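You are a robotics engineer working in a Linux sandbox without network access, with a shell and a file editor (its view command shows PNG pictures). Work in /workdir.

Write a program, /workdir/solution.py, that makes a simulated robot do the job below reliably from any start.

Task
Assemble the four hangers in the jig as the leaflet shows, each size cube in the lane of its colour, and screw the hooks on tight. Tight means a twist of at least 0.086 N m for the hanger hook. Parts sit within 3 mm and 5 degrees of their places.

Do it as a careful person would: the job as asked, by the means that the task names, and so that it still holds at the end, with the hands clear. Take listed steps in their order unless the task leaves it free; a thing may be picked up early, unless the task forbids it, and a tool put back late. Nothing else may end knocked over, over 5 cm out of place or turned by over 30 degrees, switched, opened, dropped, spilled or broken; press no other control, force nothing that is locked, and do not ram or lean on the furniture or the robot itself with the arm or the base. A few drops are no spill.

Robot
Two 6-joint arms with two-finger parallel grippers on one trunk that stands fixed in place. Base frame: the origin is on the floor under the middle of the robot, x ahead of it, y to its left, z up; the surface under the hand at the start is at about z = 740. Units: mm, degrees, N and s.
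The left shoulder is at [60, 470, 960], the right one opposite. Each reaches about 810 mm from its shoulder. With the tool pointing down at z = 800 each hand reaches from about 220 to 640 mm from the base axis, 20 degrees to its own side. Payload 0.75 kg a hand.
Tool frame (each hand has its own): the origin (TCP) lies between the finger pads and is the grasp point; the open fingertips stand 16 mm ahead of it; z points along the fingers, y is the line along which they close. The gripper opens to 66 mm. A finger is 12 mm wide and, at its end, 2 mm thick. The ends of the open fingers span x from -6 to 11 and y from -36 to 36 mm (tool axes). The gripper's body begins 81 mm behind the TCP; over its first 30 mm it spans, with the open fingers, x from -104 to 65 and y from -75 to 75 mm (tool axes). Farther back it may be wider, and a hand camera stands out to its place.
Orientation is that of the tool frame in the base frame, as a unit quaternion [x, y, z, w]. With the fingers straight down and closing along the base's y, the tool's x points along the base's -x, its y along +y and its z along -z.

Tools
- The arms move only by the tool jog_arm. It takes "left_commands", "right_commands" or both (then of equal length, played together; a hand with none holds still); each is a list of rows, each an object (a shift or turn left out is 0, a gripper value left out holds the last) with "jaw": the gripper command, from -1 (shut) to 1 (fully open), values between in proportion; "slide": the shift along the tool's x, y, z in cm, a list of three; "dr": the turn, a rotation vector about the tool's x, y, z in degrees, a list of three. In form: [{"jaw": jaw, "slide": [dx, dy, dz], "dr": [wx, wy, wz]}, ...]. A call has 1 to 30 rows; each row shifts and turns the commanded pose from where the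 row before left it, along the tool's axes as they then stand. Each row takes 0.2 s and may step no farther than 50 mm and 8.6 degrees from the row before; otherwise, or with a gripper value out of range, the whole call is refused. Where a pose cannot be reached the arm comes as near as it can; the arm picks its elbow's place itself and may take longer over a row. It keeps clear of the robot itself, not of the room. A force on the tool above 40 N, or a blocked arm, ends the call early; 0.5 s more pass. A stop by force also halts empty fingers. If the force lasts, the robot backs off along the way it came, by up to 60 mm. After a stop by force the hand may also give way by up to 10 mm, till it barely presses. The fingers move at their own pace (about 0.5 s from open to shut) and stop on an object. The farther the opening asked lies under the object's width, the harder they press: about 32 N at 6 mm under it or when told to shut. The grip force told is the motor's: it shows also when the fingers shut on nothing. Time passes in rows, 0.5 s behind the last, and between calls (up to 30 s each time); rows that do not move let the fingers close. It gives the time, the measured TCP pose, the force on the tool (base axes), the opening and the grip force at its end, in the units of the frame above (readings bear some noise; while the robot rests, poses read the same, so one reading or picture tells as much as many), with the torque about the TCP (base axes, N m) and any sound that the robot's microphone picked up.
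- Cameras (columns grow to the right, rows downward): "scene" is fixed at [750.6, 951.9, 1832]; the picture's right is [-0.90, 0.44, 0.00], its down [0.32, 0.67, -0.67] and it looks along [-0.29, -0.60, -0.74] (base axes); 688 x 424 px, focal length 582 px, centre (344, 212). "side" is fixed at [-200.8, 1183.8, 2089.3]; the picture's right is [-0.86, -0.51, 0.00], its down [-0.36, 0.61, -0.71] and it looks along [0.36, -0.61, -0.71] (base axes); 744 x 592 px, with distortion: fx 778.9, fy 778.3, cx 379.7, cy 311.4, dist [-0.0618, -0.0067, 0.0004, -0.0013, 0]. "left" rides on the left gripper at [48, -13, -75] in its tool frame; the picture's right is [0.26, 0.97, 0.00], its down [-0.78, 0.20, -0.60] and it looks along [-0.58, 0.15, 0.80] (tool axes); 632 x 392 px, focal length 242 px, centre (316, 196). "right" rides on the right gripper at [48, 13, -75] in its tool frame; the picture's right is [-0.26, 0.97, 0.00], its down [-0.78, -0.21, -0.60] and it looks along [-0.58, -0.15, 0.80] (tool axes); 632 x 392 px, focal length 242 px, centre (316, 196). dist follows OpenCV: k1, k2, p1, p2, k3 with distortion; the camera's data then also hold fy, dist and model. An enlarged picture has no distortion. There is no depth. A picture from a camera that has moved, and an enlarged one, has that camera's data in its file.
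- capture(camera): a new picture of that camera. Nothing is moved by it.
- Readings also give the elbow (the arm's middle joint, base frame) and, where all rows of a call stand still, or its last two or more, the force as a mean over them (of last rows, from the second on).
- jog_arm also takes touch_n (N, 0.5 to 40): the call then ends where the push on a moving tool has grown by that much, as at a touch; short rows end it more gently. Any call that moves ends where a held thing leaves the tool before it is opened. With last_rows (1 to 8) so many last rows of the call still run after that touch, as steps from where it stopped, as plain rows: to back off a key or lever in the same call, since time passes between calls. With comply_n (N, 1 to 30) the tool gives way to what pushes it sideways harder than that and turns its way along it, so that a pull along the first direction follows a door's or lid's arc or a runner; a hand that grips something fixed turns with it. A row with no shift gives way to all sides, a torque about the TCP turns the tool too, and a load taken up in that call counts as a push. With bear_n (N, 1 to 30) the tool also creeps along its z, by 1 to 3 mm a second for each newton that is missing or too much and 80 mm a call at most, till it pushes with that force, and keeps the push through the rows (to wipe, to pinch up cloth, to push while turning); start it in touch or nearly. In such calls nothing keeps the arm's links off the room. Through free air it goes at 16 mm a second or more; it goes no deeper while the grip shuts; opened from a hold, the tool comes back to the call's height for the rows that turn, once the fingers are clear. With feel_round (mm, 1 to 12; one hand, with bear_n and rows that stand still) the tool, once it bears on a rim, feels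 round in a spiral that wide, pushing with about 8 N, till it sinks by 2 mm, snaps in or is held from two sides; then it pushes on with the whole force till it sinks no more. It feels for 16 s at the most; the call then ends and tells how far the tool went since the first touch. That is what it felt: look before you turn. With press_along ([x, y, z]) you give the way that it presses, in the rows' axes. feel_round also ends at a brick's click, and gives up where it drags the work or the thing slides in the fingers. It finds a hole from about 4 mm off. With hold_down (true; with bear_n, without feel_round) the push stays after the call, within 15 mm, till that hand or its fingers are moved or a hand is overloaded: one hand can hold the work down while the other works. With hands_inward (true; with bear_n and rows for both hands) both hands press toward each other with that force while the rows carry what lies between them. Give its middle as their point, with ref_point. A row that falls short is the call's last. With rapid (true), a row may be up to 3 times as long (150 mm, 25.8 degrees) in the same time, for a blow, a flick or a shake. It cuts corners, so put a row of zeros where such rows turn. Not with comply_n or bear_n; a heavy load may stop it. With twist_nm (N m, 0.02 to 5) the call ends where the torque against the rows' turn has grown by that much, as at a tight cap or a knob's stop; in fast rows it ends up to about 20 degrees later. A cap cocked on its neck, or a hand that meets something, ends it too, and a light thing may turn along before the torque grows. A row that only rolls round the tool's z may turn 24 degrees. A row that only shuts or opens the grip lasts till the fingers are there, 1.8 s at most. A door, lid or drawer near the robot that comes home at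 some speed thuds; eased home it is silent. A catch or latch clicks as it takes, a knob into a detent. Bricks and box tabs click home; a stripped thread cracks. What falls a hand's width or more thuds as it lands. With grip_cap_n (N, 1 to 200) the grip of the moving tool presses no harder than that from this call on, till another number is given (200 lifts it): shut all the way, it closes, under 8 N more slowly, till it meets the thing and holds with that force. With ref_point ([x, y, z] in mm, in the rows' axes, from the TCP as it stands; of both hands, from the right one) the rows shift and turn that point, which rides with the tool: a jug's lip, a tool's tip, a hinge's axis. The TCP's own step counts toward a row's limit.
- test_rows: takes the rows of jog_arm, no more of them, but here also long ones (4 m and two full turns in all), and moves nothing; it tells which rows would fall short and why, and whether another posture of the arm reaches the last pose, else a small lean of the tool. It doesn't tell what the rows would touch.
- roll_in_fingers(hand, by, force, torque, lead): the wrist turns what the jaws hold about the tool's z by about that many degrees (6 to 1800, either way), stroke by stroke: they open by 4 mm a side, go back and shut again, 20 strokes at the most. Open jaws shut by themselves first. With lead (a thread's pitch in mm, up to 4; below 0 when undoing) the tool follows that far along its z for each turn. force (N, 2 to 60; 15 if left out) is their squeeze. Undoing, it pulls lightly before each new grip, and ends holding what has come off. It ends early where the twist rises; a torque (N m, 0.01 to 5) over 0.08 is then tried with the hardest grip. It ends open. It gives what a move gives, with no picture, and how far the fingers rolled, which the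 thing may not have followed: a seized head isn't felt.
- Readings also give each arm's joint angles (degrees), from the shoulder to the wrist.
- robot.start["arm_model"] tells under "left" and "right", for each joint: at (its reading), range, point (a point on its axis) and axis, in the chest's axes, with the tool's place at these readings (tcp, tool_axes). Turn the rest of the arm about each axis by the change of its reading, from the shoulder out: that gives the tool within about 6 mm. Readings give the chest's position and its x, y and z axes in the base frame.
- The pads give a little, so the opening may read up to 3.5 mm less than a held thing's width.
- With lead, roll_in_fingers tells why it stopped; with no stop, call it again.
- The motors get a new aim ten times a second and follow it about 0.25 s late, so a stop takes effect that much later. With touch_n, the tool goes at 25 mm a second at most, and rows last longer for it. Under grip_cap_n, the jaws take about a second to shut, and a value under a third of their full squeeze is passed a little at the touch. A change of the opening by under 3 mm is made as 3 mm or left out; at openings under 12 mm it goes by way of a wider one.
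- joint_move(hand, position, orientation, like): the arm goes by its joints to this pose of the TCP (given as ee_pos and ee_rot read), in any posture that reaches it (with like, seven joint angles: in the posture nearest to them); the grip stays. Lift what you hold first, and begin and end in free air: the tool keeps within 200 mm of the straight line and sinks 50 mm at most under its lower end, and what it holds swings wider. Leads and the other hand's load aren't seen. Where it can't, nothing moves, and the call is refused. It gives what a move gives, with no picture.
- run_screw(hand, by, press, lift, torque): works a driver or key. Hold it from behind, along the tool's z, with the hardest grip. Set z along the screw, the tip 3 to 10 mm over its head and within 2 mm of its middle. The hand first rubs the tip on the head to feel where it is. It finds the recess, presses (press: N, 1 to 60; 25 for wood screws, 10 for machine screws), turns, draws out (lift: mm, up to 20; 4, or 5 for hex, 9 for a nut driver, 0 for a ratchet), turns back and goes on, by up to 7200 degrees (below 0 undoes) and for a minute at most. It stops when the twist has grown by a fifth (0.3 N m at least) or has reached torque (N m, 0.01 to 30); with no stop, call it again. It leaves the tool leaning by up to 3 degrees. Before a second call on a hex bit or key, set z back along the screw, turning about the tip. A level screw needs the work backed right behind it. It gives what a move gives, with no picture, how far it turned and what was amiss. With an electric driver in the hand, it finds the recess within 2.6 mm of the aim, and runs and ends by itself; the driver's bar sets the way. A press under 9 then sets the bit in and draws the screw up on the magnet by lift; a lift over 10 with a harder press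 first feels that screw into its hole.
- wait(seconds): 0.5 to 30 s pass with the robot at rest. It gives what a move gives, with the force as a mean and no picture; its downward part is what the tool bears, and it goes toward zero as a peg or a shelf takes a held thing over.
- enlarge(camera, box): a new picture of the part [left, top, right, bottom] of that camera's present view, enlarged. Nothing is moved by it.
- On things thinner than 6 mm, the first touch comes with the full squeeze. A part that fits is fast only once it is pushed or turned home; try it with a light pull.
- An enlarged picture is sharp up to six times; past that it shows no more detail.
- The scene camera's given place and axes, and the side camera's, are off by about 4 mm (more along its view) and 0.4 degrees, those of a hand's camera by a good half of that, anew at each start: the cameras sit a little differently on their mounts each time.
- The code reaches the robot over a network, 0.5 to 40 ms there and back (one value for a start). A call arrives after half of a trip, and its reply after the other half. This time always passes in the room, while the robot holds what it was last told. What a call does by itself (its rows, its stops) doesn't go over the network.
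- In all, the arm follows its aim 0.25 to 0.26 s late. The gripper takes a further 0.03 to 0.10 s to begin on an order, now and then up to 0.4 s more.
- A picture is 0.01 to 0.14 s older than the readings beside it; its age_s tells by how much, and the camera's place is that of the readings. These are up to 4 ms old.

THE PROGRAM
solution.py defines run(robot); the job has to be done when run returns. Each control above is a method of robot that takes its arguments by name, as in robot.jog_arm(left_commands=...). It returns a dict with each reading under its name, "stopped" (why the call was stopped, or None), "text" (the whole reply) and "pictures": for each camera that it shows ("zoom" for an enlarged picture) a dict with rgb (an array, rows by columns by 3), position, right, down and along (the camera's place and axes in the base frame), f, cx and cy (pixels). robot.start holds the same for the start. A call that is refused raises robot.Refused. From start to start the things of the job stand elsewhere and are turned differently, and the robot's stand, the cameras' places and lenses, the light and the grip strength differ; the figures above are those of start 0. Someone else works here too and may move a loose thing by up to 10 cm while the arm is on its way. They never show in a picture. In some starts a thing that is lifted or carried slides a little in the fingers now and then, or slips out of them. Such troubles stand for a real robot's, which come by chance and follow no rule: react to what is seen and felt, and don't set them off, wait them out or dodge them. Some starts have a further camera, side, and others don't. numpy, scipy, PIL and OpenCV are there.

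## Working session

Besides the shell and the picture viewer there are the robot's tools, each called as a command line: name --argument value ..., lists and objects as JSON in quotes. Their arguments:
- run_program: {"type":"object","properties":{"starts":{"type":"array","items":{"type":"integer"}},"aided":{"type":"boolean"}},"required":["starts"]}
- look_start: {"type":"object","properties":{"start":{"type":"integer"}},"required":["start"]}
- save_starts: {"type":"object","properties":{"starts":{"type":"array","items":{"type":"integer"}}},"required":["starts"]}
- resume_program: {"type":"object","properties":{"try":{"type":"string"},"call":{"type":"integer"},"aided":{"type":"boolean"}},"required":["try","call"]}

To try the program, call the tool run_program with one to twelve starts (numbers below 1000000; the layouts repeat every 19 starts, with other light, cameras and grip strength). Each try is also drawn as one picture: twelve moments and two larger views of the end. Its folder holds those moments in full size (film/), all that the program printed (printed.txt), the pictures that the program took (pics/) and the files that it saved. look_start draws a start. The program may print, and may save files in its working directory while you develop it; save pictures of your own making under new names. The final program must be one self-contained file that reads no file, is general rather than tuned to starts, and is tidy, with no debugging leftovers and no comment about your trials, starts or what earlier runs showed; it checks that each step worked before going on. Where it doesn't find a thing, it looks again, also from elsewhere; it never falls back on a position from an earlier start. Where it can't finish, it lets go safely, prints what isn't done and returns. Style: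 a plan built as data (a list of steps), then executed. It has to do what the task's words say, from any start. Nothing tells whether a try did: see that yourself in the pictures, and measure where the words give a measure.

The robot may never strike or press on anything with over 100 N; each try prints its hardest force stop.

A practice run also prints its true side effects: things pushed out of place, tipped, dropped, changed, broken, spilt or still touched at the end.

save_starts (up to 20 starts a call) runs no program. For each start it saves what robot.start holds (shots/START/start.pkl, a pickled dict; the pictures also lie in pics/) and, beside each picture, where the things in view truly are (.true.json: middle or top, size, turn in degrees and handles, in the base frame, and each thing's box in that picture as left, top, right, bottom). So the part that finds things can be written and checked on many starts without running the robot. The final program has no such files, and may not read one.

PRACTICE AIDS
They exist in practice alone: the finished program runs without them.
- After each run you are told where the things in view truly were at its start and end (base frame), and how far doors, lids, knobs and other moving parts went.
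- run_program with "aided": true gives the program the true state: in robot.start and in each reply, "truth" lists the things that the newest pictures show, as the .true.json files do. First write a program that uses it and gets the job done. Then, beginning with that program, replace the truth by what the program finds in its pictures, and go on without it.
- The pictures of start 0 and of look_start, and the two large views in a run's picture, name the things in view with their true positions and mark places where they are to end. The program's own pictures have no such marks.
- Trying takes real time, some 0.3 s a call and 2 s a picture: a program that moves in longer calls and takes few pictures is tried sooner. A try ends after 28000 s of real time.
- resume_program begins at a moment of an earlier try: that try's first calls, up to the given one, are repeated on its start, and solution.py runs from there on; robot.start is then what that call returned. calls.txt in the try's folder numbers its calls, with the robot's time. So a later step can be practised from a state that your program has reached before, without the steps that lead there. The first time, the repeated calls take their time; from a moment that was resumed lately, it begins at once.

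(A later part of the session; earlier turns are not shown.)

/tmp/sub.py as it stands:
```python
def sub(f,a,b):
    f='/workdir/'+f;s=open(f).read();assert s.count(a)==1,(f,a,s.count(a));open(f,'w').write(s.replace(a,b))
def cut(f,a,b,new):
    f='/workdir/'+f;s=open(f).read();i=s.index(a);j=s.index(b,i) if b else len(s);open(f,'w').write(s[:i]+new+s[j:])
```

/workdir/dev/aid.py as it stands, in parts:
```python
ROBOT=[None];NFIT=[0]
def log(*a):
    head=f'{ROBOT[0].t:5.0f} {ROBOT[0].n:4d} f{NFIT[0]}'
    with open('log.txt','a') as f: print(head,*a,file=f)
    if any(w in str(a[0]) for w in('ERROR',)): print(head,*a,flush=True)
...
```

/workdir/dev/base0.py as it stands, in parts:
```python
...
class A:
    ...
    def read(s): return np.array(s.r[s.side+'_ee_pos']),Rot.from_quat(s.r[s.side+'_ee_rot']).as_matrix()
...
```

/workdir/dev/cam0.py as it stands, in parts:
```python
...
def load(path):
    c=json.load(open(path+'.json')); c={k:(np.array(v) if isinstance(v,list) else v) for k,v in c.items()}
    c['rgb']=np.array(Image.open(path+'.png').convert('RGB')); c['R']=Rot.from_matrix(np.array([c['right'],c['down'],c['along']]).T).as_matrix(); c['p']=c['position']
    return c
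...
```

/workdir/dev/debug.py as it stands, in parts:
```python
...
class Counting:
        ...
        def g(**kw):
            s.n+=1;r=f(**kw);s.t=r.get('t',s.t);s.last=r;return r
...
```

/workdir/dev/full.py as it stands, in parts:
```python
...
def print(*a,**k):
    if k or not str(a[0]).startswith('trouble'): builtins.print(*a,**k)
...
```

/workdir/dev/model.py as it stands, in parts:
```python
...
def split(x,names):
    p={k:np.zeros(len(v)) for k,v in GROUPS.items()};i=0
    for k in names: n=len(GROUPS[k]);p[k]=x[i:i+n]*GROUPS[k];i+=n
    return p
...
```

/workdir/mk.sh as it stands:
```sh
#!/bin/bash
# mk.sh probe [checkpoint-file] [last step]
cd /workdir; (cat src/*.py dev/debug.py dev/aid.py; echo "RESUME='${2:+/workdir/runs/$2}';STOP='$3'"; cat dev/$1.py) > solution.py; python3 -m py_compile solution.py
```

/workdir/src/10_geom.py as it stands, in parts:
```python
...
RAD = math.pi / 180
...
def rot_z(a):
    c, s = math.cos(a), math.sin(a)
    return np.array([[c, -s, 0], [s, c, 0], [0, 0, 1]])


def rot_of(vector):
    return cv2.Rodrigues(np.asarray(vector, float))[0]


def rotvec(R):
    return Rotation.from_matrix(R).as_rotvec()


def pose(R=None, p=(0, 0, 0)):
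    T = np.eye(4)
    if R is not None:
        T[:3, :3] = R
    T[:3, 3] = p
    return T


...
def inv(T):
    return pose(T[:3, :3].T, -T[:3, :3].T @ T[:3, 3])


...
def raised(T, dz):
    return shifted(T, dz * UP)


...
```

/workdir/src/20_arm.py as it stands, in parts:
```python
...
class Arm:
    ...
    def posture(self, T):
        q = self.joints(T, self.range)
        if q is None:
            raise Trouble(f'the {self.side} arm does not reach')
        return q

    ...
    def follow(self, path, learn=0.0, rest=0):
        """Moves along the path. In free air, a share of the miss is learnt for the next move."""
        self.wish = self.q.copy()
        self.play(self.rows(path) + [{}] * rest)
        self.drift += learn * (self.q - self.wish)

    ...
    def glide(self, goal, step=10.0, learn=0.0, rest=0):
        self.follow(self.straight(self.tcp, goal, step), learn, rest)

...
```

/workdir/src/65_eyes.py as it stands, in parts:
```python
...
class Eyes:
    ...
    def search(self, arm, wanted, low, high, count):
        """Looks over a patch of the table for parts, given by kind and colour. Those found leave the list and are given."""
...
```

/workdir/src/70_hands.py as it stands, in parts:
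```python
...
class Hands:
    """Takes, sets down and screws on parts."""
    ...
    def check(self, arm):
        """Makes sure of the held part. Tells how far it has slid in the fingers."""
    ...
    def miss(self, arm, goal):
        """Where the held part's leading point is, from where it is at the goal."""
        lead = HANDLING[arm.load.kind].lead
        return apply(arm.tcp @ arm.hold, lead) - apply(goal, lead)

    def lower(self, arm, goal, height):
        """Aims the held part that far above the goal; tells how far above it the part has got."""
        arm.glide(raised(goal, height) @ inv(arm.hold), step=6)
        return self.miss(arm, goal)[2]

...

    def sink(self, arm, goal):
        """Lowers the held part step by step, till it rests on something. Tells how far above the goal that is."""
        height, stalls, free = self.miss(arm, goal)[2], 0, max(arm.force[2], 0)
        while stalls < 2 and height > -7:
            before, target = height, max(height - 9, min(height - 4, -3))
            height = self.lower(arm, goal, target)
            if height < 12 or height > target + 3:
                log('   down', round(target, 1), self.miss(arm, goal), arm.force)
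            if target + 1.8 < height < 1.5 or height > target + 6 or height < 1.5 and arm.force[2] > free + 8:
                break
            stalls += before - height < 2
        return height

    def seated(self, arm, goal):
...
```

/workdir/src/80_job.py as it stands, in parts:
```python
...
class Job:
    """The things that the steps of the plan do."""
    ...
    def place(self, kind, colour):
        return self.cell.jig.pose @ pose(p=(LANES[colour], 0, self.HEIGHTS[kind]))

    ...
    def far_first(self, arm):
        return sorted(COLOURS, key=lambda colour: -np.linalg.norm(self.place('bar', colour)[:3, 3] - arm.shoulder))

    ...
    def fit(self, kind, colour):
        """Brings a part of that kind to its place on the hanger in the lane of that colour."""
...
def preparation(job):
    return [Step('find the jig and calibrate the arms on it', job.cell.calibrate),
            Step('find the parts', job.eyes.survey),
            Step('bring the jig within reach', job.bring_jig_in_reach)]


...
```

run_program --starts '[0,3,111,2,13]' --aided true

```text
start 0: the program ran to its end; ended at 468 s after 395 calls; force stops 0; side effects: none; picture: runs/047_start0/film.png
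truly, at the start (base frame, mm): hanger jig middle [454.0, -40.0, 771.0], turned -88.0 degrees; hanger bar middle [435.0, 283.0, 799.0], turned -90.0 degrees; hanger yoke middle [435.0, -323.0, 781.0], turned -90.0 degrees; red size cube middle [382.0, 469.0, 748.0], turned 131.0 degrees; hanger bar middle [490.0, 283.0, 799.0], turned -90.0 degrees; hanger yoke middle [490.0, -323.0, 781.0], turned -90.0 degrees; yellow size cube middle [395.0, 380.0, 760.0], turned -56.0 degrees; hanger bar middle [545.0, 283.0, 799.0], turned -90.0 degrees; hanger yoke middle [545.0, -323.0, 781.0], turned -90.0 degrees; green size cube middle [389.0, 310.0, 760.0], turned -170.0 degrees; hanger bar middle [600.0, 283.0, 799.0], turned -90.0 degrees; hanger yoke middle [600.0, -323.0, 781.0], turned -90.0 degrees; blue size cube middle [359.0, 398.0, 760.0], turned 12.0 degrees; hanger hook middle [355.0, -225.0, 789.0], turned 0.0 degrees; hanger hook middle [355.0, -293.0, 789.0], turned 0.0 degrees; hanger hook middle [355.0, -361.0, 789.0], turned 0.0 degrees
truly, at the end (base frame, mm): hanger jig middle [454.0, -40.0, 771.0], turned -88.0 degrees; hanger bar middle [435.0, 283.0, 799.0], turned -90.0 degrees; hanger yoke middle [435.0, -323.0, 781.0], turned -90.0 degrees; red size cube middle [382.0, 469.0, 748.0], turned 131.0 degrees; hanger bar middle [490.0, 283.0, 799.0], turned -90.0 degrees; hanger yoke middle [490.0, -323.0, 781.0], turned -90.0 degrees; yellow size cube middle [395.0, 380.0, 760.0], turned -56.0 degrees; hanger bar middle [559.0, -35.0, 813.0], turned -88.0 degrees; hanger yoke middle [559.0, -36.0, 807.0], turned -88.0 degrees; green size cube middle [389.0, 310.0, 760.0], turned -170.0 degrees; hanger bar middle [600.0, 283.0, 799.0], turned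 -90.0 degrees; hanger yoke middle [600.0, -323.0, 781.0], turned -90.0 degrees; blue size cube middle [359.0, 398.0, 760.0], turned 12.0 degrees; hanger hook middle [355.0, -225.0, 789.0], turned 0.0 degrees; hanger hook middle [355.0, -293.0, 789.0], turned 0.0 degrees; hanger hook middle [355.0, -361.0, 789.0], turned 0.0 degrees

start 3: the program ran to its end; ended at 466 s after 382 calls; force stops 0; side effects: none; picture: runs/047_start3/film.png
truly, at the start (base frame, mm): hanger jig middle [465.0, -20.0, 771.0], turned -90.0 degrees; hanger bar middle [435.0, 283.0, 799.0], turned -90.0 degrees; hanger yoke middle [435.0, -323.0, 781.0], turned -90.0 degrees; red size cube middle [299.0, 451.0, 748.0], turned -131.0 degrees; hanger bar middle [490.0, 283.0, 799.0], turned -90.0 degrees; hanger yoke middle [490.0, -323.0, 781.0], turned -90.0 degrees; yellow size cube middle [356.0, 475.0, 748.0], turned -117.0 degrees; hanger bar middle [545.0, 283.0, 799.0], turned -90.0 degrees; hanger yoke middle [545.0, -323.0, 781.0], turned -90.0 degrees; green size cube middle [287.0, 287.0, 748.0], turned 88.0 degrees; hanger bar middle [600.0, 283.0, 799.0], turned -90.0 degrees; hanger yoke middle [600.0, -323.0, 781.0], turned -90.0 degrees; blue size cube middle [281.0, 396.0, 748.0], turned 84.0 degrees; hanger hook middle [355.0, -225.0, 789.0], turned 0.0 degrees; hanger hook middle [355.0, -293.0, 789.0], turned 0.0 degrees; hanger hook middle [355.0, -361.0, 789.0], turned 0.0 degrees
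truly, at the end (base frame, mm): hanger jig middle [465.0, -20.0, 771.0], turned -90.0 degrees; hanger bar middle [435.0, 283.0, 799.0], turned -90.0 degrees; hanger yoke middle [435.0, -323.0, 781.0], turned -90.0 degrees; red size cube middle [299.0, 451.0, 748.0], turned -131.0 degrees; hanger bar middle [490.0, 283.0, 799.0], turned -90.0 degrees; hanger yoke middle [490.0, -323.0, 781.0], turned -90.0 degrees; yellow size cube middle [356.0, 475.0, 748.0], turned -117.0 degrees; hanger bar middle [545.0, 283.0, 799.0], turned -90.0 degrees; hanger yoke middle [570.0, -21.0, 807.0], turned -90.0 degrees; green size cube middle [287.0, 287.0, 748.0], turned 88.0 degrees; hanger bar middle [570.0, -21.0, 813.0], turned -90.0 degrees; hanger yoke middle [600.0, -323.0, 781.0], turned -90.0 degrees; blue size cube middle [281.0, 396.0, 748.0], turned 84.0 degrees; hanger hook middle [355.0, -225.0, 789.0], turned 0.0 degrees; hanger hook middle [355.0, -293.0, 789.0], turned 0.0 degrees; hanger hook middle [355.0, -361.0, 789.0], turned 0.0 degrees

start 111: the program crashed; ended at 366 s after 281 calls; force stops 0; side effects: hg yoke3 is still touched; picture: runs/047_start111/film.png
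truly, at the start (base frame, mm): hanger jig middle [465.0, -120.0, 771.0], turned -90.0 degrees; hanger bar middle [435.0, 183.0, 799.0], turned -90.0 degrees; hanger yoke middle [435.0, -423.0, 781.0], turned -90.0 degrees; red size cube middle [340.0, 196.0, 760.0], turned 165.0 degrees; hanger bar middle [490.0, 183.0, 799.0], turned -90.0 degrees; hanger yoke middle [490.0, -423.0, 781.0], turned -90.0 degrees; yellow size cube middle [354.0, 357.0, 748.0], turned -156.0 degrees; hanger bar middle [545.0, 183.0, 799.0], turned -90.0 degrees; hanger yoke middle [545.0, -423.0, 781.0], turned -90.0 degrees; green size cube middle [296.0, 336.0, 748.0], turned -2.0 degrees; hanger bar middle [600.0, 183.0, 799.0], turned -90.0 degrees; hanger yoke middle [600.0, -423.0, 781.0], turned -90.0 degrees; blue size cube middle [440.0, 351.0, 748.0], turned 39.0 degrees; hanger hook middle [355.0, -325.0, 789.0], turned 0.0 degrees; hanger hook middle [355.0, -393.0, 789.0], turned 0.0 degrees; hanger hook middle [355.0, -461.0, 789.0], turned 0.0 degrees
truly, at the end (base frame, mm): hanger jig middle [465.0, -120.0, 771.0], turned -90.0 degrees; hanger bar middle [435.0, 183.0, 799.0], turned -90.0 degrees; hanger yoke middle [435.0, -423.0, 781.0], turned -90.0 degrees; red size cube middle [340.0, 196.0, 760.0], turned 165.0 degrees; hanger bar middle [490.0, 183.0, 799.0], turned -90.0 degrees; hanger yoke middle [490.0, -423.0, 781.0], turned -90.0 degrees; yellow size cube middle [354.0, 357.0, 748.0], turned -156.0 degrees; hanger bar middle [545.0, 183.0, 799.0], turned -90.0 degrees; hanger yoke middle [545.0, -423.0, 781.0], turned -90.0 degrees; green size cube middle [296.0, 336.0, 748.0], turned -2.0 degrees; hanger bar middle [571.0, -119.0, 813.0], turned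 -90.0 degrees; hanger yoke middle [571.0, -119.0, 811.0], turned -90.0 degrees; blue size cube middle [440.0, 351.0, 748.0], turned 39.0 degrees; hanger hook middle [355.0, -325.0, 789.0], turned 0.0 degrees; hanger hook middle [355.0, -393.0, 789.0], turned 0.0 degrees; hanger hook middle [355.0, -461.0, 789.0], turned 0.0 degrees
Traceback (most recent call last):
  File "solution.py", line 2648, in run
    job.fit('yoke',colour)
    ~~~~~~~^^^^^^^^^^^^^^^
  File "solution.py", line 2455, in fit
    self.carry(leg, part, hanger)
    ~~~~~~~~~~^^^^^^^^^^^^^^^^^^^
  File "solution.py", line 2433, in carry
    self.hands.mount(leg.arm, leg.goal, hanger)
    ~~~~~~~~~~~~~~~~^^^^^^^^^^^^^^^^^^^^^^^^^^^
  File "solution.py", line 2173, in mount
    if self.stud_on(arm, goal, hanger) if hanger else self.slot_in(arm, goal):
       ~~~~~~~~~~~~^^^^^^^^^^^^^^^^^^^
  File "solution.py", line 2188, in stud_on
    return goal is not None and (self.seated(arm, goal) or kind == 'yoke' and self.slot_in(arm, goal))
                                 ~~~~~~~~~~~^^^^^^^^^^^
  File "solution.py", line 2636, in trials
    arm.glide(raised(T,21)@inv(arm.hold),step=6,rest=1)
    ~~~~~~~~~^^^^^^^^^^^^^^^^^^^^^^^^^^^^^^^^^^^^^^^^^^
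  File "solution.py", line 490, in glide
    self.follow(self.straight(self.tcp, goal, step), learn, rest)
                ~~~~~~~~~~~~~^^^^^^^^^^^^^^^^^^^^^^
  File "solution.py", line 487, in straight
    return [self.posture(between(start, goal, share)) for share in eased(max(length / step, angle / (5 * RAD)))]
            ~~~~~~~~~~~~^^^^^^^^^^^^^^^^^^^^^^^^^^^^^
  File "solution.py", line 420, in posture
    raise Trouble(f'the {self.side} arm does not reach')
<run_path>.Trouble: the right arm does not reach

start 2: the program ran to its end; ended at 445 s after 366 calls; force stops 0; side effects: none; picture: runs/047_start2/film.png
truly, at the start (base frame, mm): hanger jig middle [479.0, -53.0, 771.0], turned 180.0 degrees; hanger bar middle [435.0, 283.0, 799.0], turned -90.0 degrees; hanger yoke middle [435.0, -323.0, 781.0], turned -90.0 degrees; red size cube middle [343.0, 449.0, 748.0], turned -108.0 degrees; hanger bar middle [490.0, 283.0, 799.0], turned -90.0 degrees; hanger yoke middle [490.0, -323.0, 781.0], turned -90.0 degrees; yellow size cube middle [421.0, 435.0, 748.0], turned 122.0 degrees; hanger bar middle [545.0, 283.0, 799.0], turned -90.0 degrees; hanger yoke middle [545.0, -323.0, 781.0], turned -90.0 degrees; green size cube middle [310.0, 394.0, 760.0], turned -144.0 degrees; hanger bar middle [600.0, 283.0, 799.0], turned -90.0 degrees; hanger yoke middle [600.0, -323.0, 781.0], turned -90.0 degrees; blue size cube middle [375.0, 300.0, 760.0], turned -79.0 degrees; hanger hook middle [355.0, -225.0, 789.0], turned 0.0 degrees; hanger hook middle [355.0, -293.0, 789.0], turned 0.0 degrees; hanger hook middle [355.0, -361.0, 789.0], turned 0.0 degrees
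truly, at the end (base frame, mm): hanger jig middle [479.0, -53.0, 771.0], turned -180.0 degrees; hanger bar middle [478.0, 52.0, 813.0], turned -180.0 degrees; hanger yoke middle [435.0, -323.0, 781.0], turned -90.0 degrees; red size cube middle [343.0, 449.0, 748.0], turned -108.0 degrees; hanger bar middle [490.0, 283.0, 799.0], turned -90.0 degrees; hanger yoke middle [478.0, 51.0, 807.0], turned 0.0 degrees; yellow size cube middle [421.0, 435.0, 748.0], turned 122.0 degrees; hanger bar middle [545.0, 283.0, 799.0], turned -90.0 degrees; hanger yoke middle [545.0, -323.0, 781.0], turned -90.0 degrees; green size cube middle [310.0, 394.0, 760.0], turned -144.0 degrees; hanger bar middle [600.0, 283.0, 799.0], turned -90.0 degrees; hanger yoke middle [600.0, -323.0, 781.0], turned -90.0 degrees; blue size cube middle [375.0, 300.0, 760.0], turned -79.0 degrees; hanger hook middle [355.0, -225.0, 789.0], turned 0.0 degrees; hanger hook middle [355.0, -293.0, 789.0], turned 0.0 degrees; hanger hook middle [355.0, -361.0, 789.0], turned 0.0 degrees

start 13: the program crashed; ended at 379 s after 262 calls; force stops 0; side effects: hg yoke2 is still touched; picture: runs/047_start13/film.png
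truly, at the start (base frame, mm): hanger jig middle [515.0, -70.0, 771.0], turned -90.0 degrees; hanger bar middle [485.0, 233.0, 799.0], turned -90.0 degrees; hanger yoke middle [485.0, -373.0, 781.0], turned -90.0 degrees; red size cube middle [391.0, 325.0, 760.0], turned -179.0 degrees; hanger bar middle [540.0, 233.0, 799.0], turned -90.0 degrees; hanger yoke middle [540.0, -373.0, 781.0], turned -90.0 degrees; yellow size cube middle [374.0, 188.0, 760.0], turned 113.0 degrees; hanger bar middle [595.0, 233.0, 799.0], turned -90.0 degrees; hanger yoke middle [595.0, -373.0, 781.0], turned -90.0 degrees; green size cube middle [361.0, 338.0, 760.0], turned 83.0 degrees; hanger bar middle [650.0, 233.0, 799.0], turned -90.0 degrees; hanger yoke middle [650.0, -373.0, 781.0], turned -90.0 degrees; blue size cube middle [409.0, 427.0, 748.0], turned -164.0 degrees; hanger hook middle [405.0, -275.0, 789.0], turned 0.0 degrees; hanger hook middle [405.0, -343.0, 789.0], turned 0.0 degrees; hanger hook middle [405.0, -411.0, 789.0], turned 0.0 degrees
truly, at the end (base frame, mm): hanger jig middle [503.0, -74.0, 771.0], turned -95.0 degrees; hanger bar middle [485.0, 233.0, 799.0], turned -90.0 degrees; hanger yoke middle [485.0, -373.0, 781.0], turned -90.0 degrees; red size cube middle [391.0, 325.0, 760.0], turned -179.0 degrees; hanger bar middle [540.0, 233.0, 799.0], turned -90.0 degrees; hanger yoke middle [540.0, -373.0, 781.0], turned -90.0 degrees; yellow size cube middle [374.0, 188.0, 760.0], turned 113.0 degrees; hanger bar middle [595.0, 233.0, 799.0], turned -90.0 degrees; hanger yoke middle [607.0, -83.0, 809.0], turned -95.0 degrees; green size cube middle [361.0, 338.0, 760.0], turned 83.0 degrees; hanger bar middle [607.0, -83.0, 813.0], turned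 -95.0 degrees; hanger yoke middle [650.0, -373.0, 781.0], turned -90.0 degrees; blue size cube middle [409.0, 427.0, 748.0], turned -164.0 degrees; hanger hook middle [405.0, -275.0, 789.0], turned 0.0 degrees; hanger hook middle [405.0, -343.0, 789.0], turned 0.0 degrees; hanger hook middle [405.0, -411.0, 789.0], turned 0.0 degrees
Traceback (most recent call last):
  File "solution.py", line 2648, in run
    job.fit('yoke',colour)
    ~~~~~~~^^^^^^^^^^^^^^^
  File "solution.py", line 2455, in fit
    self.carry(leg, part, hanger)
    ~~~~~~~~~~^^^^^^^^^^^^^^^^^^^
  File "solution.py", line 2433, in carry
    self.hands.mount(leg.arm, leg.goal, hanger)
    ~~~~~~~~~~~~~~~~^^^^^^^^^^^^^^^^^^^^^^^^^^^
  File "solution.py", line 2173, in mount
    if self.stud_on(arm, goal, hanger) if hanger else self.slot_in(arm, goal):
       ~~~~~~~~~~~~^^^^^^^^^^^^^^^^^^^
  File "solution.py", line 2188, in stud_on
    return goal is not None and (self.seated(arm, goal) or kind == 'yoke' and self.slot_in(arm, goal))
                                 ~~~~~~~~~~~^^^^^^^^^^^
  File "solution.py", line 2636, in trials
    arm.glide(raised(T,21)@inv(arm.hold),step=6,rest=1)
    ~~~~~~~~~^^^^^^^^^^^^^^^^^^^^^^^^^^^^^^^^^^^^^^^^^^
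  File "solution.py", line 490, in glide
    self.follow(self.straight(self.tcp, goal, step), learn, rest)
                ~~~~~~~~~~~~~^^^^^^^^^^^^^^^^^^^^^^
  File "solution.py", line 487, in straight
    return [self.posture(between(start, goal, share)) for share in eased(max(length / step, angle / (5 * RAD)))]
            ~~~~~~~~~~~~^^^^^^^^^^^^^^^^^^^^^^^^^^^^^
  File "solution.py", line 420, in posture
    raise Trouble(f'the {self.side} arm does not reach')
<run_path>.Trouble: the right arm does not reach
```

```bash
cd /workdir; for s in 0 3 2 111 13; do echo == $s; grep -E "yoke .*: |peck" runs/047_start$s/log.txt | tail -2| cut -c1-140; grep TRIAL runs/047_start$s/log.txt | python3 -c "
import sys,re
out=[]
for l in sys.stdin:
    m=re.search(r'TRIAL \((.*?)\) h (\S+)',l);out.append((m[1].replace(' ',''),float(m[2])))
print(out[0]);g=out[1:26]
for i in range(0,len(g),5): print('pitch',g[i][0].split(',')[0].rjust(5),[h for _,h in g[i:i+5]])
print(out[26:])
"; done; grep -A1 TRIAL runs/047_start0/log.txt | cut -c16-210 | head -40
```

```text
== 0
  165  108 f84 yoke blue: right from [ 547.34 -319.95  752.17] to [559.22 -32.15 778.2 ] place tilt 40 40 cost 2.07 
  199  135 f99    peck [0. 0.] [-0.12  0.21] [-1.99 -0.25 -8.11] [-2.8 -0.9  0.7]
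('0,0,0,0,0', 0.4)
pitch    -3 [7.1, 0.9, 1.1, 1.4, 2.2]
pitch  -1.5 [10.8, 5.0, 7.7, -0.7, -0.8]
pitch     0 [11.7, 0.4, 0.6, 0.9, 0.9]
pitch   1.5 [13.3, 11.3, 0.8, 0.8, 4.0]
pitch     3 [13.1, 2.8, 5.3, 2.1, 2.0]
[('0,-3,0,0,0', 5.5), ('0,-1.5,0,0,0', 0.8), ('0,1.5,0,0,0', 1.2), ('0,3,0,0,0', 10.5), ('0,0,0,0,-4', 9.5), ('0,0,0,0,-2', 6.4), ('0,0,0,0,2', 0.3), ('0,0,0,0,4', 3.4), ('0,0,0,0,0', 0.7), ('0,0,0,-2,0', 12.5), ('0,0,0,2,0', 0.6), ('0,0,0,0,0', 6.8)]
== 3
  177  110 f85 yoke blue: right from [ 544.94 -327.5   752.42] to [570.9  -25.94 778.2 ] place tilt 45 45 cost 2.12 
  209  136 f100    peck [0. 0.] [-0.41 -0.56] [-1.1  -0.19 -6.66] [ 0.4 -0.2  0.6]
('0,0,0,0,0', -0.4)
pitch    -3 [10.1, 3.5, 3.4, 7.3, 1.4]
pitch  -1.5 [10.5, 12.2, 0.7, 2.0, 1.6]
pitch     0 [11.3, -0.7, -0.3, 1.5, -0.9]
pitch   1.5 [12.2, 7.9, -0.3, -0.3, -0.2]
pitch     3 [12.5, 0.7, 0.6, 3.5, 3.2]
[('0,-3,0,0,0', 4.2), ('0,-1.5,0,0,0', 0.6), ('0,1.5,0,0,0', 1.5), ('0,3,0,0,0', 1.7), ('0,0,0,0,-4', 5.6), ('0,0,0,0,-2', 0.7), ('0,0,0,0,2', 1.4), ('0,0,0,0,4', 0.5), ('0,0,0,0,0', 0.6), ('0,0,0,-2,0', 0.9), ('0,0,0,2,0', -0.7), ('0,0,0,0,0', 0.4)]
== 2
  158  102 f82 yoke red: right from [ 490.8  -325.32  752.35] to [482.95  49.98 778.2 ] place tilt 45 45 cost 2.22 
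  194  127 f97    peck [0. 0.] [-0.25  0.64] [-0.56 -0.39 -8.44] [-0.1  0.4 -0.3]
('0,0,0,0,0', 0.2)
pitch    -3 [3.9, -1.0, -1.5, 3.6, 6.5]
pitch  -1.5 [9.9, 2.7, 0.6, -0.9, -0.8]
pitch     0 [12.0, 0.2, -0.3, -0.0, -0.2]
pitch   1.5 [12.0, 4.8, 3.6, 0.7, 0.7]
pitch     3 [13.6, 5.3, 4.6, 4.8, 1.6]
[('0,-3,0,0,0', 1.0), ('0,-1.5,0,0,0', 0.2), ('0,1.5,0,0,0', -0.0), ('0,3,0,0,0', 0.2), ('0,0,0,0,-4', 5.4), ('0,0,0,0,-2', 1.2), ('0,0,0,0,2', 1.4), ('0,0,0,0,4', 2.7), ('0,0,0,0,0', -0.4), ('0,0,0,-2,0', -0.2), ('0,0,0,2,0', 1.3), ('0,0,0,0,0', 1.2)]
== 111
  247  155 f115 yoke blue: right from [ 610.87 -418.57  752.04] to [ 578.15 -115.    778.2 ] place tilt 30 30 cost 1.72 
  284  183 f130    peck [0. 0.] [0.99 0.36] [ 0.78 -0.39 -7.06] [0.1 0.3 0.9]
('0,0,0,0,0', 8.9)
pitch    -3 [5.7, 3.3, 4.8, 19.6, 18.6]
pitch  -1.5 [5.6, 22.3, 22.0, 14.7, 18.5]
pitch     0 [5.8, 18.3, 3.2]
[]
== 13
  278  168 f111 yoke blue: right from [ 597.73 -369.39  752.33] to [608.83 -79.58 778.2 ] place tilt 45 45 cost 2.22 
  315  195 f126    peck [0. 0.] [-0.29 -0.4 ] [-0.3  -0.29 -8.57] [1.1 0.2 1.1]
('0,0,0,0,0', 0.6)
pitch    -3 [4.3, 4.6, 1.9, 9.0, 14.5]
pitch  -1.5 [11.9, 11.9, 7.3]
[]
TRIAL (0, 0, 0, 0, 0) h 0.4 before [-0.14  0.09 -0.21] after [ 0.34 -0.08 -0.27] at [ 1.53 -0.55] M [-0.09  0.11  0.04] F [ 1.45 -1.07  5.5 ]
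   down 10.2 [-1.02 -0.78  9.21] [1.  0.  0.6]

TRIAL (-3, 0, -2, 0, 0) h 7.1 before [-2.96  0.   -1.88] after [-2.71 -0.08 -1.95] at [-0.    0.15] M [-0.07  0.23  0.16] F [-1.7  -2.12  6.8 ]
    hold yoke [ 0.59 -1.38 -1.24] [-1.25 -0.05  0.14] 0.52 0.56 282 13.3 

 TRIAL (-3, 0, -1, 0, 0) h 0.9 before [-2.97 -0.06 -1.22] after [-2.71 -0.47 -1.06] at [ 2.06 -0.1 ] M [ 0.21 -0.    0.12] F [-1.79 -1.72  1.7 ]
    down 9.5 [-0.63 -0.31 10.25] [ 0.6 -0.1  1.6]

 TRIAL (-3, 0, 0, 0, 0) h 1.1 before [-3.05 -0.21 -0.02] after [-2.8  -0.32 -0.29] at [ 1.87 -0.6 ] M [-0.16  0.17  0.08] F [-3.34 -2.84  2.6 ]
    down 9.8 [-0.9  -1.25  7.39] [-3.8 -2.8  1.6]

 TRIAL (-3, 0, 1, 0, 0) h 1.4 before [-2.98 -0.14  0.91] after [-2.69 -0.09  0.43] at [1.83 0.25] M [-0.08  0.01 -0.12] F [-6.5  -3.99  4.3 ]
    down 3.1 [-0.8  -0.47  3.67] [-3.2 -2.1  3. ]

 TRIAL (-3, 0, 2, 0, 0) h 2.2 before [-2.8  -0.2   2.01] after [-2.69  0.04  1.43] at [1.24 0.45] M [-0.19 -0.03 -0.09] F [-2.34 -0.79  2.5 ]
    down 10.3 [-0.1   1.19 11.95] [0.6 1.6 3.1]

 TRIAL (-1.5, 0, -2, 0, 0) h 10.8 before [-1.62  0.02 -2.2 ] after [-1.04  0.03 -2.6 ] at [1.36 1.39] M [-0.15  0.1  -0.01] F [-5.85 -2.92  6.7 ]
    hold yoke [0.49 0.51 0.42] [ 0.69 -0.24  0.23] 0.58 0.62 298 13.3 

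 TRIAL (-1.5, 0, -1, 0, 0) h 5.0 before [-1.55 -0.03 -1.23] after [-1.16 -0.44 -1.11] at [2.19 0.31] M [0.06 0.07 0.14] F [-0.3  -0.09  4.9 ]
    hold yoke [-0.05  0.45  0.53] [ 0.72 -0.28  1.24] 0.67 0.66 250 13.3 

 TRIAL (-1.5, 0, 0, 0, 0) h 7.7 before [-1.57  0.12 -0.09] after [-1.15  0.5  -0.4 ] at [-0.12  0.29] M [-0.07  0.21  0.06] F [-4.63 -4.58 10.6 ]
    hold yoke [ 0.16  0.01 -0.01] [ 0.36 -0.23  0.98] 0.62 0.62 265 13.3 

 TRIAL (-1.5, 0, 1, 0, 0) h -0.7 before [-1.55  0.21  0.94] after [-1.32 -0.19  0.67] at [ 1.27 -0.19] M [0.15 0.08 0.13] F [-0.83 -2.66  2.9 ]
    down 9.8 [ 0.4  -0.4   9.43] [-2.1 -1.8  1.7]

 TRIAL (-1.5, 0, 2, 0, 0) h -0.8 before [-1.59 -0.18  1.94] after [-1.29 -0.02  1.56] at [1.35 0.35] M [-0.13  0.02 -0.03] F [ 1.64 -1.28  4.7 ]
    down 9.2 [-0.08 -0.4  11.82] [-1.2 -2.4  4.5]

 TRIAL (0, 0, -2, 0, 0) h 11.7 before [-0.1  -0.23 -1.83] after [ 0.47 -0.16 -2.57] at [2.3  0.76] M [-0.21  0.28  0.1 ] F [-3.15 -2.95  7.5 ]
    hold yoke [0.19 0.33 0.69] [ 0.63 -0.11  0.44] 0.6 0.56 262 13.3 

 TRIAL (0, 0, -1, 0, 0) h 0.4 before [ 0.13  0.17 -0.99] after [ 0.27 -0.53 -0.78] at [ 1.47 -0.15] M [0.01 0.17 0.14] F [-3.28 -1.54  4.1 ]
    down 5.0 [2.04 0.13 7.93] [ 0.4 -0.2  0.7]

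 TRIAL (0, 0, 0, 0, 0) h 0.6 before [ 0.28 -0.51 -0.01] after [ 0.37 -0.31 -0.27] at [1.68 0.22] M [-0.16  0.06 -0.01] F [1.03 0.55 2.9 ]
```

```bash
cd /workdir; grep -A200 -m1 "peck" runs/047_start111/log.txt | cut -c7-200 | head -64
```

```text
 183 f130    peck [0. 0.] [0.99 0.36] [ 0.78 -0.39 -7.06] [0.1 0.3 0.9]
 186 f130    down 9.2 [-0.25 -0.57  9.33] [0.4 0.1 0. ]
 187 f130    down 0.3 [ 0.72 -0.1   8.88] [-9.  -6.9  9.6]
 187 f130 TRIAL (0, 0, 0, 0, 0) h 8.9 before [-0.01 -0.09 -0.02] after [ 0.3  -0.2  -0.24] at [ 0.68 -0.17] M [-0.15  0.31  0.06] F [-9.08 -6.8   9.6 ]
 190 f134    hold yoke [-0.15 -0.36  0.26] [-0.17  0.55 -0.18] 0.59 0.59 288 12.8 
 190 f134    TRUTH ([572.0, -119.0, 816.0], -90.0, 2) ([571.0, -119.0, 813.0], -90.0, 1) ([465.0, -120.0, 771.0], -90.0, 0) hold moved [-0.08  1.15  0.03]
 193 f134    down 10.2 [ 1.82 -0.77 13.63] [-0.7 -1.8  3. ]
 194 f134    down 4.6 [ 1.43 -0.8   8.06] [-2.2 -1.1  2.5]
 195 f134    down -0.9 [ 2.17 -0.81  5.68] [-0.4 -3.  11. ]
 195 f134 TRIAL (-3, 0, -2, 0, 0) h 5.7 before [-2.9  -0.07 -2.03] after [-2.37 -0.45 -2.21] at [ 2.07 -0.96] M [-0.26  0.15  0.02] F [-0.43 -3.   11.  ]
 198 f138    hold yoke [1.31 1.05 0.5 ] [ 1.11 -0.65 -1.54] 0.47 0.45 475 12.8 
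 198 f138    TRUTH ([574.0, -118.0, 814.0], -92.0, 3) ([572.0, -119.0, 813.0], -90.0, 3) ([465.0, -120.0, 771.0], -90.0, 0) hold moved [ 1.28 -1.2  -1.36]
 201 f138    down 9.8 [-0.17 -0.19 10.12] [0.3 0.1 1.5]
 202 f138    down 1.1 [ 0.77 -0.63  4.84] [-3.3 -2.5  3.9]
 203 f138    down -3 [ 0.89 -1.06  3.25] [-1.8 -4.9 14. ]
 203 f138 TRIAL (-3, 0, -1, 0, 0) h 3.3 before [-2.89  0.04 -0.91] after [-2.58  0.28 -1.44] at [ 0.94 -1.16] M [-0.26  0.25  0.09] F [-1.86 -4.88 14.  ]
 206 f142    hold yoke [-0.16  5.22  1.63] [ 6.2   0.69 -0.09] 0.51 0.65 309 12.8 SLID
 206 f142    TRUTH ([572.0, -119.0, 812.0], -90.0, 3) ([571.0, -119.0, 813.0], -90.0, 1) ([465.0, -120.0, 771.0], -90.0, 0) hold moved [5.08 1.43 1.4 ]
 209 f142    down 12.1 [ 0.15 -0.2  11.42] [ 0.8 -0.8  0. ]
 210 f142    down 2.4 [0.26 0.27 5.66] [-1.4 -1.1  4.1]
 211 f142    down -3 [0.04 0.24 4.75] [-5.3 -5.4  9.5]
 211 f142 TRIAL (-3, 0, 0, 0, 0) h 4.8 before [-2.75 -0.12 -0.05] after [-2.61  0.14  0.23] at [0.07 0.16] M [-0.05  0.27  0.02] F [-5.36 -5.34  9.5 ]
 214 f147    hold yoke [-0.1   5.07  2.01] [7.13 0.46 0.15] 0.54 0.69 313 12.8 SLID
 214 f147    TRUTH ([572.0, -119.0, 812.0], -90.0, 2) ([571.0, -119.0, 813.0], -90.0, 0) ([465.0, -120.0, 771.0], -90.0, 0) hold moved [ 0.93 -0.22  0.26]
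 217 f147    down 11.0 [ 2.88 -0.24 19.59] [ 1.7  0.4 -0.3]
 217 f147 TRIAL (-3, 0, 1, 0, 0) h 19.6 before [-2.94 -0.14  0.87] after [-2.56 -0.51  1.1 ] at [ 2.77 -0.37] M [-0.07  0.1   0.08] F [ 1.7   0.38 -0.3 ]
 220 f152    hold yoke [-0.14  4.95  1.98] [7.39 0.49 0.16] 0.52 0.72 383 12.8 SLID
 220 f152    TRUTH ([572.0, -120.0, 826.0], -89.0, 3) ([571.0, -119.0, 813.0], -90.0, 1) ([465.0, -120.0, 771.0], -90.0, 0) hold moved [0.26 0.03 0.  ]
 223 f152    down 11.1 [ 3.01 -0.93 18.59] [ 4.9  2.8 -0.1]
 223 f152 TRIAL (-3, 0, 2, 0, 0) h 18.6 before [-2.94 -0.18  2.13] after [-2.84 -0.39  1.84] at [ 2.92 -1.  ] M [-0.01  0.    0.04] F [ 4.93  2.74 -0.1 ]
 226 f157    hold yoke [-0.09  5.16  1.92] [7.34 0.48 0.14] 0.49 0.7 384 12.8 SLID
 226 f157    TRUTH ([573.0, -120.0, 825.0], -88.0, 4) ([571.0, -119.0, 813.0], -90.0, 1) ([465.0, -120.0, 771.0], -90.0, 0) hold moved [-0.05 -0.01 -0.02]
 230 f157    down 4.8 [ 2.39 -0.2   7.21] [ 0.9 -0.8  3.4]
 231 f157    down -1.8 [ 2.69 -0.5   5.63] [-2.  -3.6 13.7]
 231 f157 TRIAL (-1.5, 0, -2, 0, 0) h 5.6 before [-1.42  0.16 -2.04] after [-0.87 -0.34 -2.19] at [ 2.61 -0.66] M [-0.24  0.27  0.1 ] F [-2.04 -3.58 13.7 ]
 234 f162    hold yoke [0.39 7.82 3.6 ] [11.47 -0.09 -0.14] 0.33 0.47 431 12.8 SLID
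 234 f162    TRUTH ([574.0, -118.0, 815.0], -92.0, 3) ([573.0, -119.0, 813.0], -90.0, 3) ([465.0, -120.0, 771.0], -90.0, 0) hold moved [ 4.13 -0.59 -0.22]
 237 f162    down 12.4 [ 2.56  0.46 22.26] [ 2.8  0.1 -0.5]
 237 f162 TRIAL (-1.5, 0, -1, 0, 0) h 22.3 before [-1.26  0.25 -0.79] after [-1.14 -0.55 -0.85] at [2.45 0.36] M [ 0.03  0.16 -0.03] F [ 2.8   0.07 -0.5 ]
 240 f167    hold yoke [0.28 8.08 3.6 ] [11.39  0.04 -0.1 ] 0.51 0.58 437 12.8 SLID
 240 f167    TRUTH ([571.0, -119.0, 829.0], -91.0, 2) ([570.0, -119.0, 813.0], -90.0, 0) ([465.0, -120.0, 771.0], -90.0, 0) hold moved [-0.09  0.13  0.02]
 243 f167    down 15.8 [ 1.31  0.51 21.96] [ 1.4  1.  -0.3]
 243 f167 TRIAL (-1.5, 0, 0, 0, 0) h 22.0 before [-1.09 -0.15  0.06] after [-1.02 -0.31 -0.12] at [1.25 0.39] M [ 0.05 -0.03  0.04] F [ 1.41  0.98 -0.3 ]
 246 f172    hold yoke [-0.21  9.11  3.42] [11.41  0.66  0.16] 0.31 0.66 358 12.8 SLID
 246 f172    TRUTH ([572.0, -119.0, 830.0], -90.0, 1) ([571.0, -119.0, 813.0], -90.0, 1) ([465.0, -120.0, 771.0], -90.0, 0) hold moved [0.02 0.64 0.2 ]
 249 f172    down 6.6 [ 1.07  1.25 14.68] [ 4.2  2.2 -0.6]
 249 f172 TRIAL (-1.5, 0, 1, 0, 0) h 14.7 before [-1.48  0.63  1.11] after [-1.05 -0.17  0.99] at [1.05 1.15] M [-0.01  0.18  0.02] F [ 4.22  2.15 -0.6 ]
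 252 f177    hold yoke [0.25 8.16 3.53] [11.41  0.09 -0.12] 0.49 0.57 412 12.8 SLID
 252 f177    TRUTH ([571.0, -119.0, 822.0], -89.0, 2) ([570.0, -119.0, 813.0], -90.0, 0) ([465.0, -120.0, 771.0], -90.0, 0) hold moved [ 0.   -0.59 -0.22]
 255 f177    down 10.2 [ 1.45  1.27 18.53] [ 3.4  1.1 -0.6]
 255 f177 TRIAL (-1.5, 0, 2, 0, 0) h 18.5 before [-1.26  0.2   1.94] after [-0.98 -0.31  2.15] at [1.41 1.14] M [-0.03  0.06  0.05] F [ 3.41  1.06 -0.6 ]
 258 f182    hold yoke [0.29 8.15 3.54] [11.41  0.05 -0.15] 0.37 0.57 446 12.8 SLID
 258 f182    TRUTH ([570.0, -120.0, 825.0], -88.0, 2) ([570.0, -119.0, 813.0], -90.0, 0) ([465.0, -120.0, 771.0], -90.0, 0) hold moved [-0.   -0.04 -0.02]
 261 f182    down 9.8 [ 0.17  0.29 11.93] [-6.8 -3.3  6.4]
 262 f182    down 2.9 [1.91 0.18 6.4 ] [-1.1 -0.4  2.8]
 263 f182    down -2.6 [ 2.24 -0.05  5.81] [-1.4 -2.6 13.6]
 263 f182 TRIAL (0, 0, -2, 0, 0) h 5.8 before [ 0.25 -0.15 -1.98] after [ 0.63 -0.3  -2.04] at [ 2.18 -0.21] M [-0.27  0.22  0.19] F [-1.43 -2.58 13.6 ]
 266 f187    hold yoke [0.21 9.87 4.65] [14.03  0.09  0.05] 0.36 0.51 428 12.8 SLID
 266 f187    TRUTH ([573.0, -118.0, 815.0], -92.0, 3) ([572.0, -119.0, 813.0], -90.0, 2) ([465.0, -120.0, 771.0], -90.0, 0) hold moved [2.62 0.06 0.19]
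 269 f187    down 11.9 [-0.44  1.19 18.35] [-0.8  0.  -1.3]
 269 f187 TRIAL (0, 0, -1, 0, 0) h 18.3 before [ 0.21  0.04 -0.82] after [ 0.35  0.06 -0.86] at [-0.42  1.12] M [-0.04  0.   -0.04] F [-0.8   0.01 -1.3 ]
 272 f192    hold yoke [-0.01 10.36  4.48] [14.02  0.4   0.12] 0.35 0.56 444 12.8 SLID
 272 f192    TRUTH ([572.0, -118.0, 826.0], -91.0, 0) ([571.0, -119.0, 813.0], -90.0, 0) ([465.0, -120.0, 771.0], -90.0, 0) hold moved [-0.    0.32  0.03]
 275 f192    down 10.7 [ 0.38  0.36 15.94] [ 5.3  1.7 -1.6]
```

```bash
cd /workdir; cat > /tmp/e1.py <<'E'
exec(open('/tmp/sub.py').read())
f='src/70_hands.py'
sub(f,'''        height, stalls, free = self.miss(arm, goal)[2], 0, max(arm.force[2], 0)
        while stalls < 2 and height > -7:
            before, target = height, max(height - 9, min(height - 4, -3))
            height = self.lower(arm, goal, target)
''','''        height, stalls, free = self.miss(arm, goal)[2], 0, max(arm.force[2], 0)
        while stalls < 3 and height > floor:
            before, target = height, max(height - 9, min(height - 4, max(floor - 1.5, -3))) - 2 * stalls
            height = self.lower(arm, goal, target)
''')
sub(f,'''    def sink(self, arm, goal):
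        """Lowers the held part step by step, till it rests on something. Tells how far above the goal that is."""''','''    def sink(self, arm, goal, floor=-7):
        """Lowers the held part step by step, till it rests on something. Tells how far above the goal it has got."""''')
sub(f,'''            if target + 1.8 < height < 1.5 or height > target + 6 or height < 1.5 and arm.force[2] > free + 8:
                break
            stalls += before - height < 2
        return height
''','''            push = arm.force[2] - free
            if height < 1.5 and (height > target + 1.8 or push > 8) or height > target + 6 and push > 2.5:
                break
            stalls += before - height < 2
        return height

    def wiggle(self, arm, goal, top, bottom, size):
        """Lowers the held yoke while moving it to and fro on its stud, so that its ends find their slots."""
        phases = np.linspace(0, 4 * math.pi, 21)[1:]
        arm.follow([arm.posture(goal @ pose(rot_z(size * RAD * math.sin(1.5 * t)), (0, 2 * size * math.sin(t), height)) @ inv(arm.hold))
                    for t, height in zip(phases, np.linspace(top, bottom, len(phases)))], rest=1)
''')
E
python3 /tmp/e1.py
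cat > dev/probe12.py <<'E'
def run(robot):
    robot=ROBOT[0]=Counting(robot);job=Job(robot);H=job.hands
    for st in preparation(job): st.act()
    colour=job.far_first(job.cell.right)[1]
    job.fit('bar',colour)
    seated=Hands.seated
    def tr(name):
        J=[t for t in robot.last['truth']] if robot.last.get('truth') else []
        P=job.place('bar',colour)[:3,3]
        c=[t for t in J if name in t['name'] and np.linalg.norm(np.array(t['centre'][:2])-P[:2])<(200 if 'jig' in name else 25)]
        return (c[0]['centre'],c[0]['yaw'],c[0]['tilt']) if c else None
    def trials(self,arm,goal):
        if arm.load.kind!='yoke': return seated(self,arm,goal)
        rnd=np.random.default_rng(1)
        for k in range(14):
          p,r,y,dx,dy=np.clip(rnd.normal(size=5),-1.6,1.6)*(1,.8,1,1,2)
          for mode in 'AB' if k%2 else 'BA':
            try:
              T=goal@pose(p=(dx,dy,46))@pose(rot_of(np.array([p,r,y])*RAD))@pose(p=(0,0,-46))
              arm.glide(raised(T,30)@inv(arm.hold),step=6,rest=1)
              hs=[]
              if mode=='B':
                  h=self.sink(arm,T,17);hs.append(h);self.wiggle(arm,T,15,5,1);hs.append(self.miss(arm,T)[2])
              hs.append(h:=self.sink(arm,T))
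              for size in (1.3,1.8,2.3):
                  if h<2.6: break
                  self.wiggle(arm,T,h+3,h-6,size);hs.append(h:=self.sink(arm,T))
              self.lower(arm,T,h);h0=arm.hold.copy();self.check(arm)
              log('TRIAL',mode,np.array([p,r,y,dx,dy]).round(1),np.array(hs).round(1),'moved',(rotvec((inv(h0)@arm.hold)[:3,:3])/RAD).round(1),tr('yoke'),tr('jig'))
            except Trouble as e: log('TRIAL',mode,e)
        arm.glide(raised(goal,19)@inv(arm.hold),step=6,rest=1)
        return seated(self,arm,goal)
    Hands.seated=trials
    try: job.fit('yoke',colour)
    except Trouble as e: log(e)
E
./mk.sh probe12
```

```text
(no output)
```

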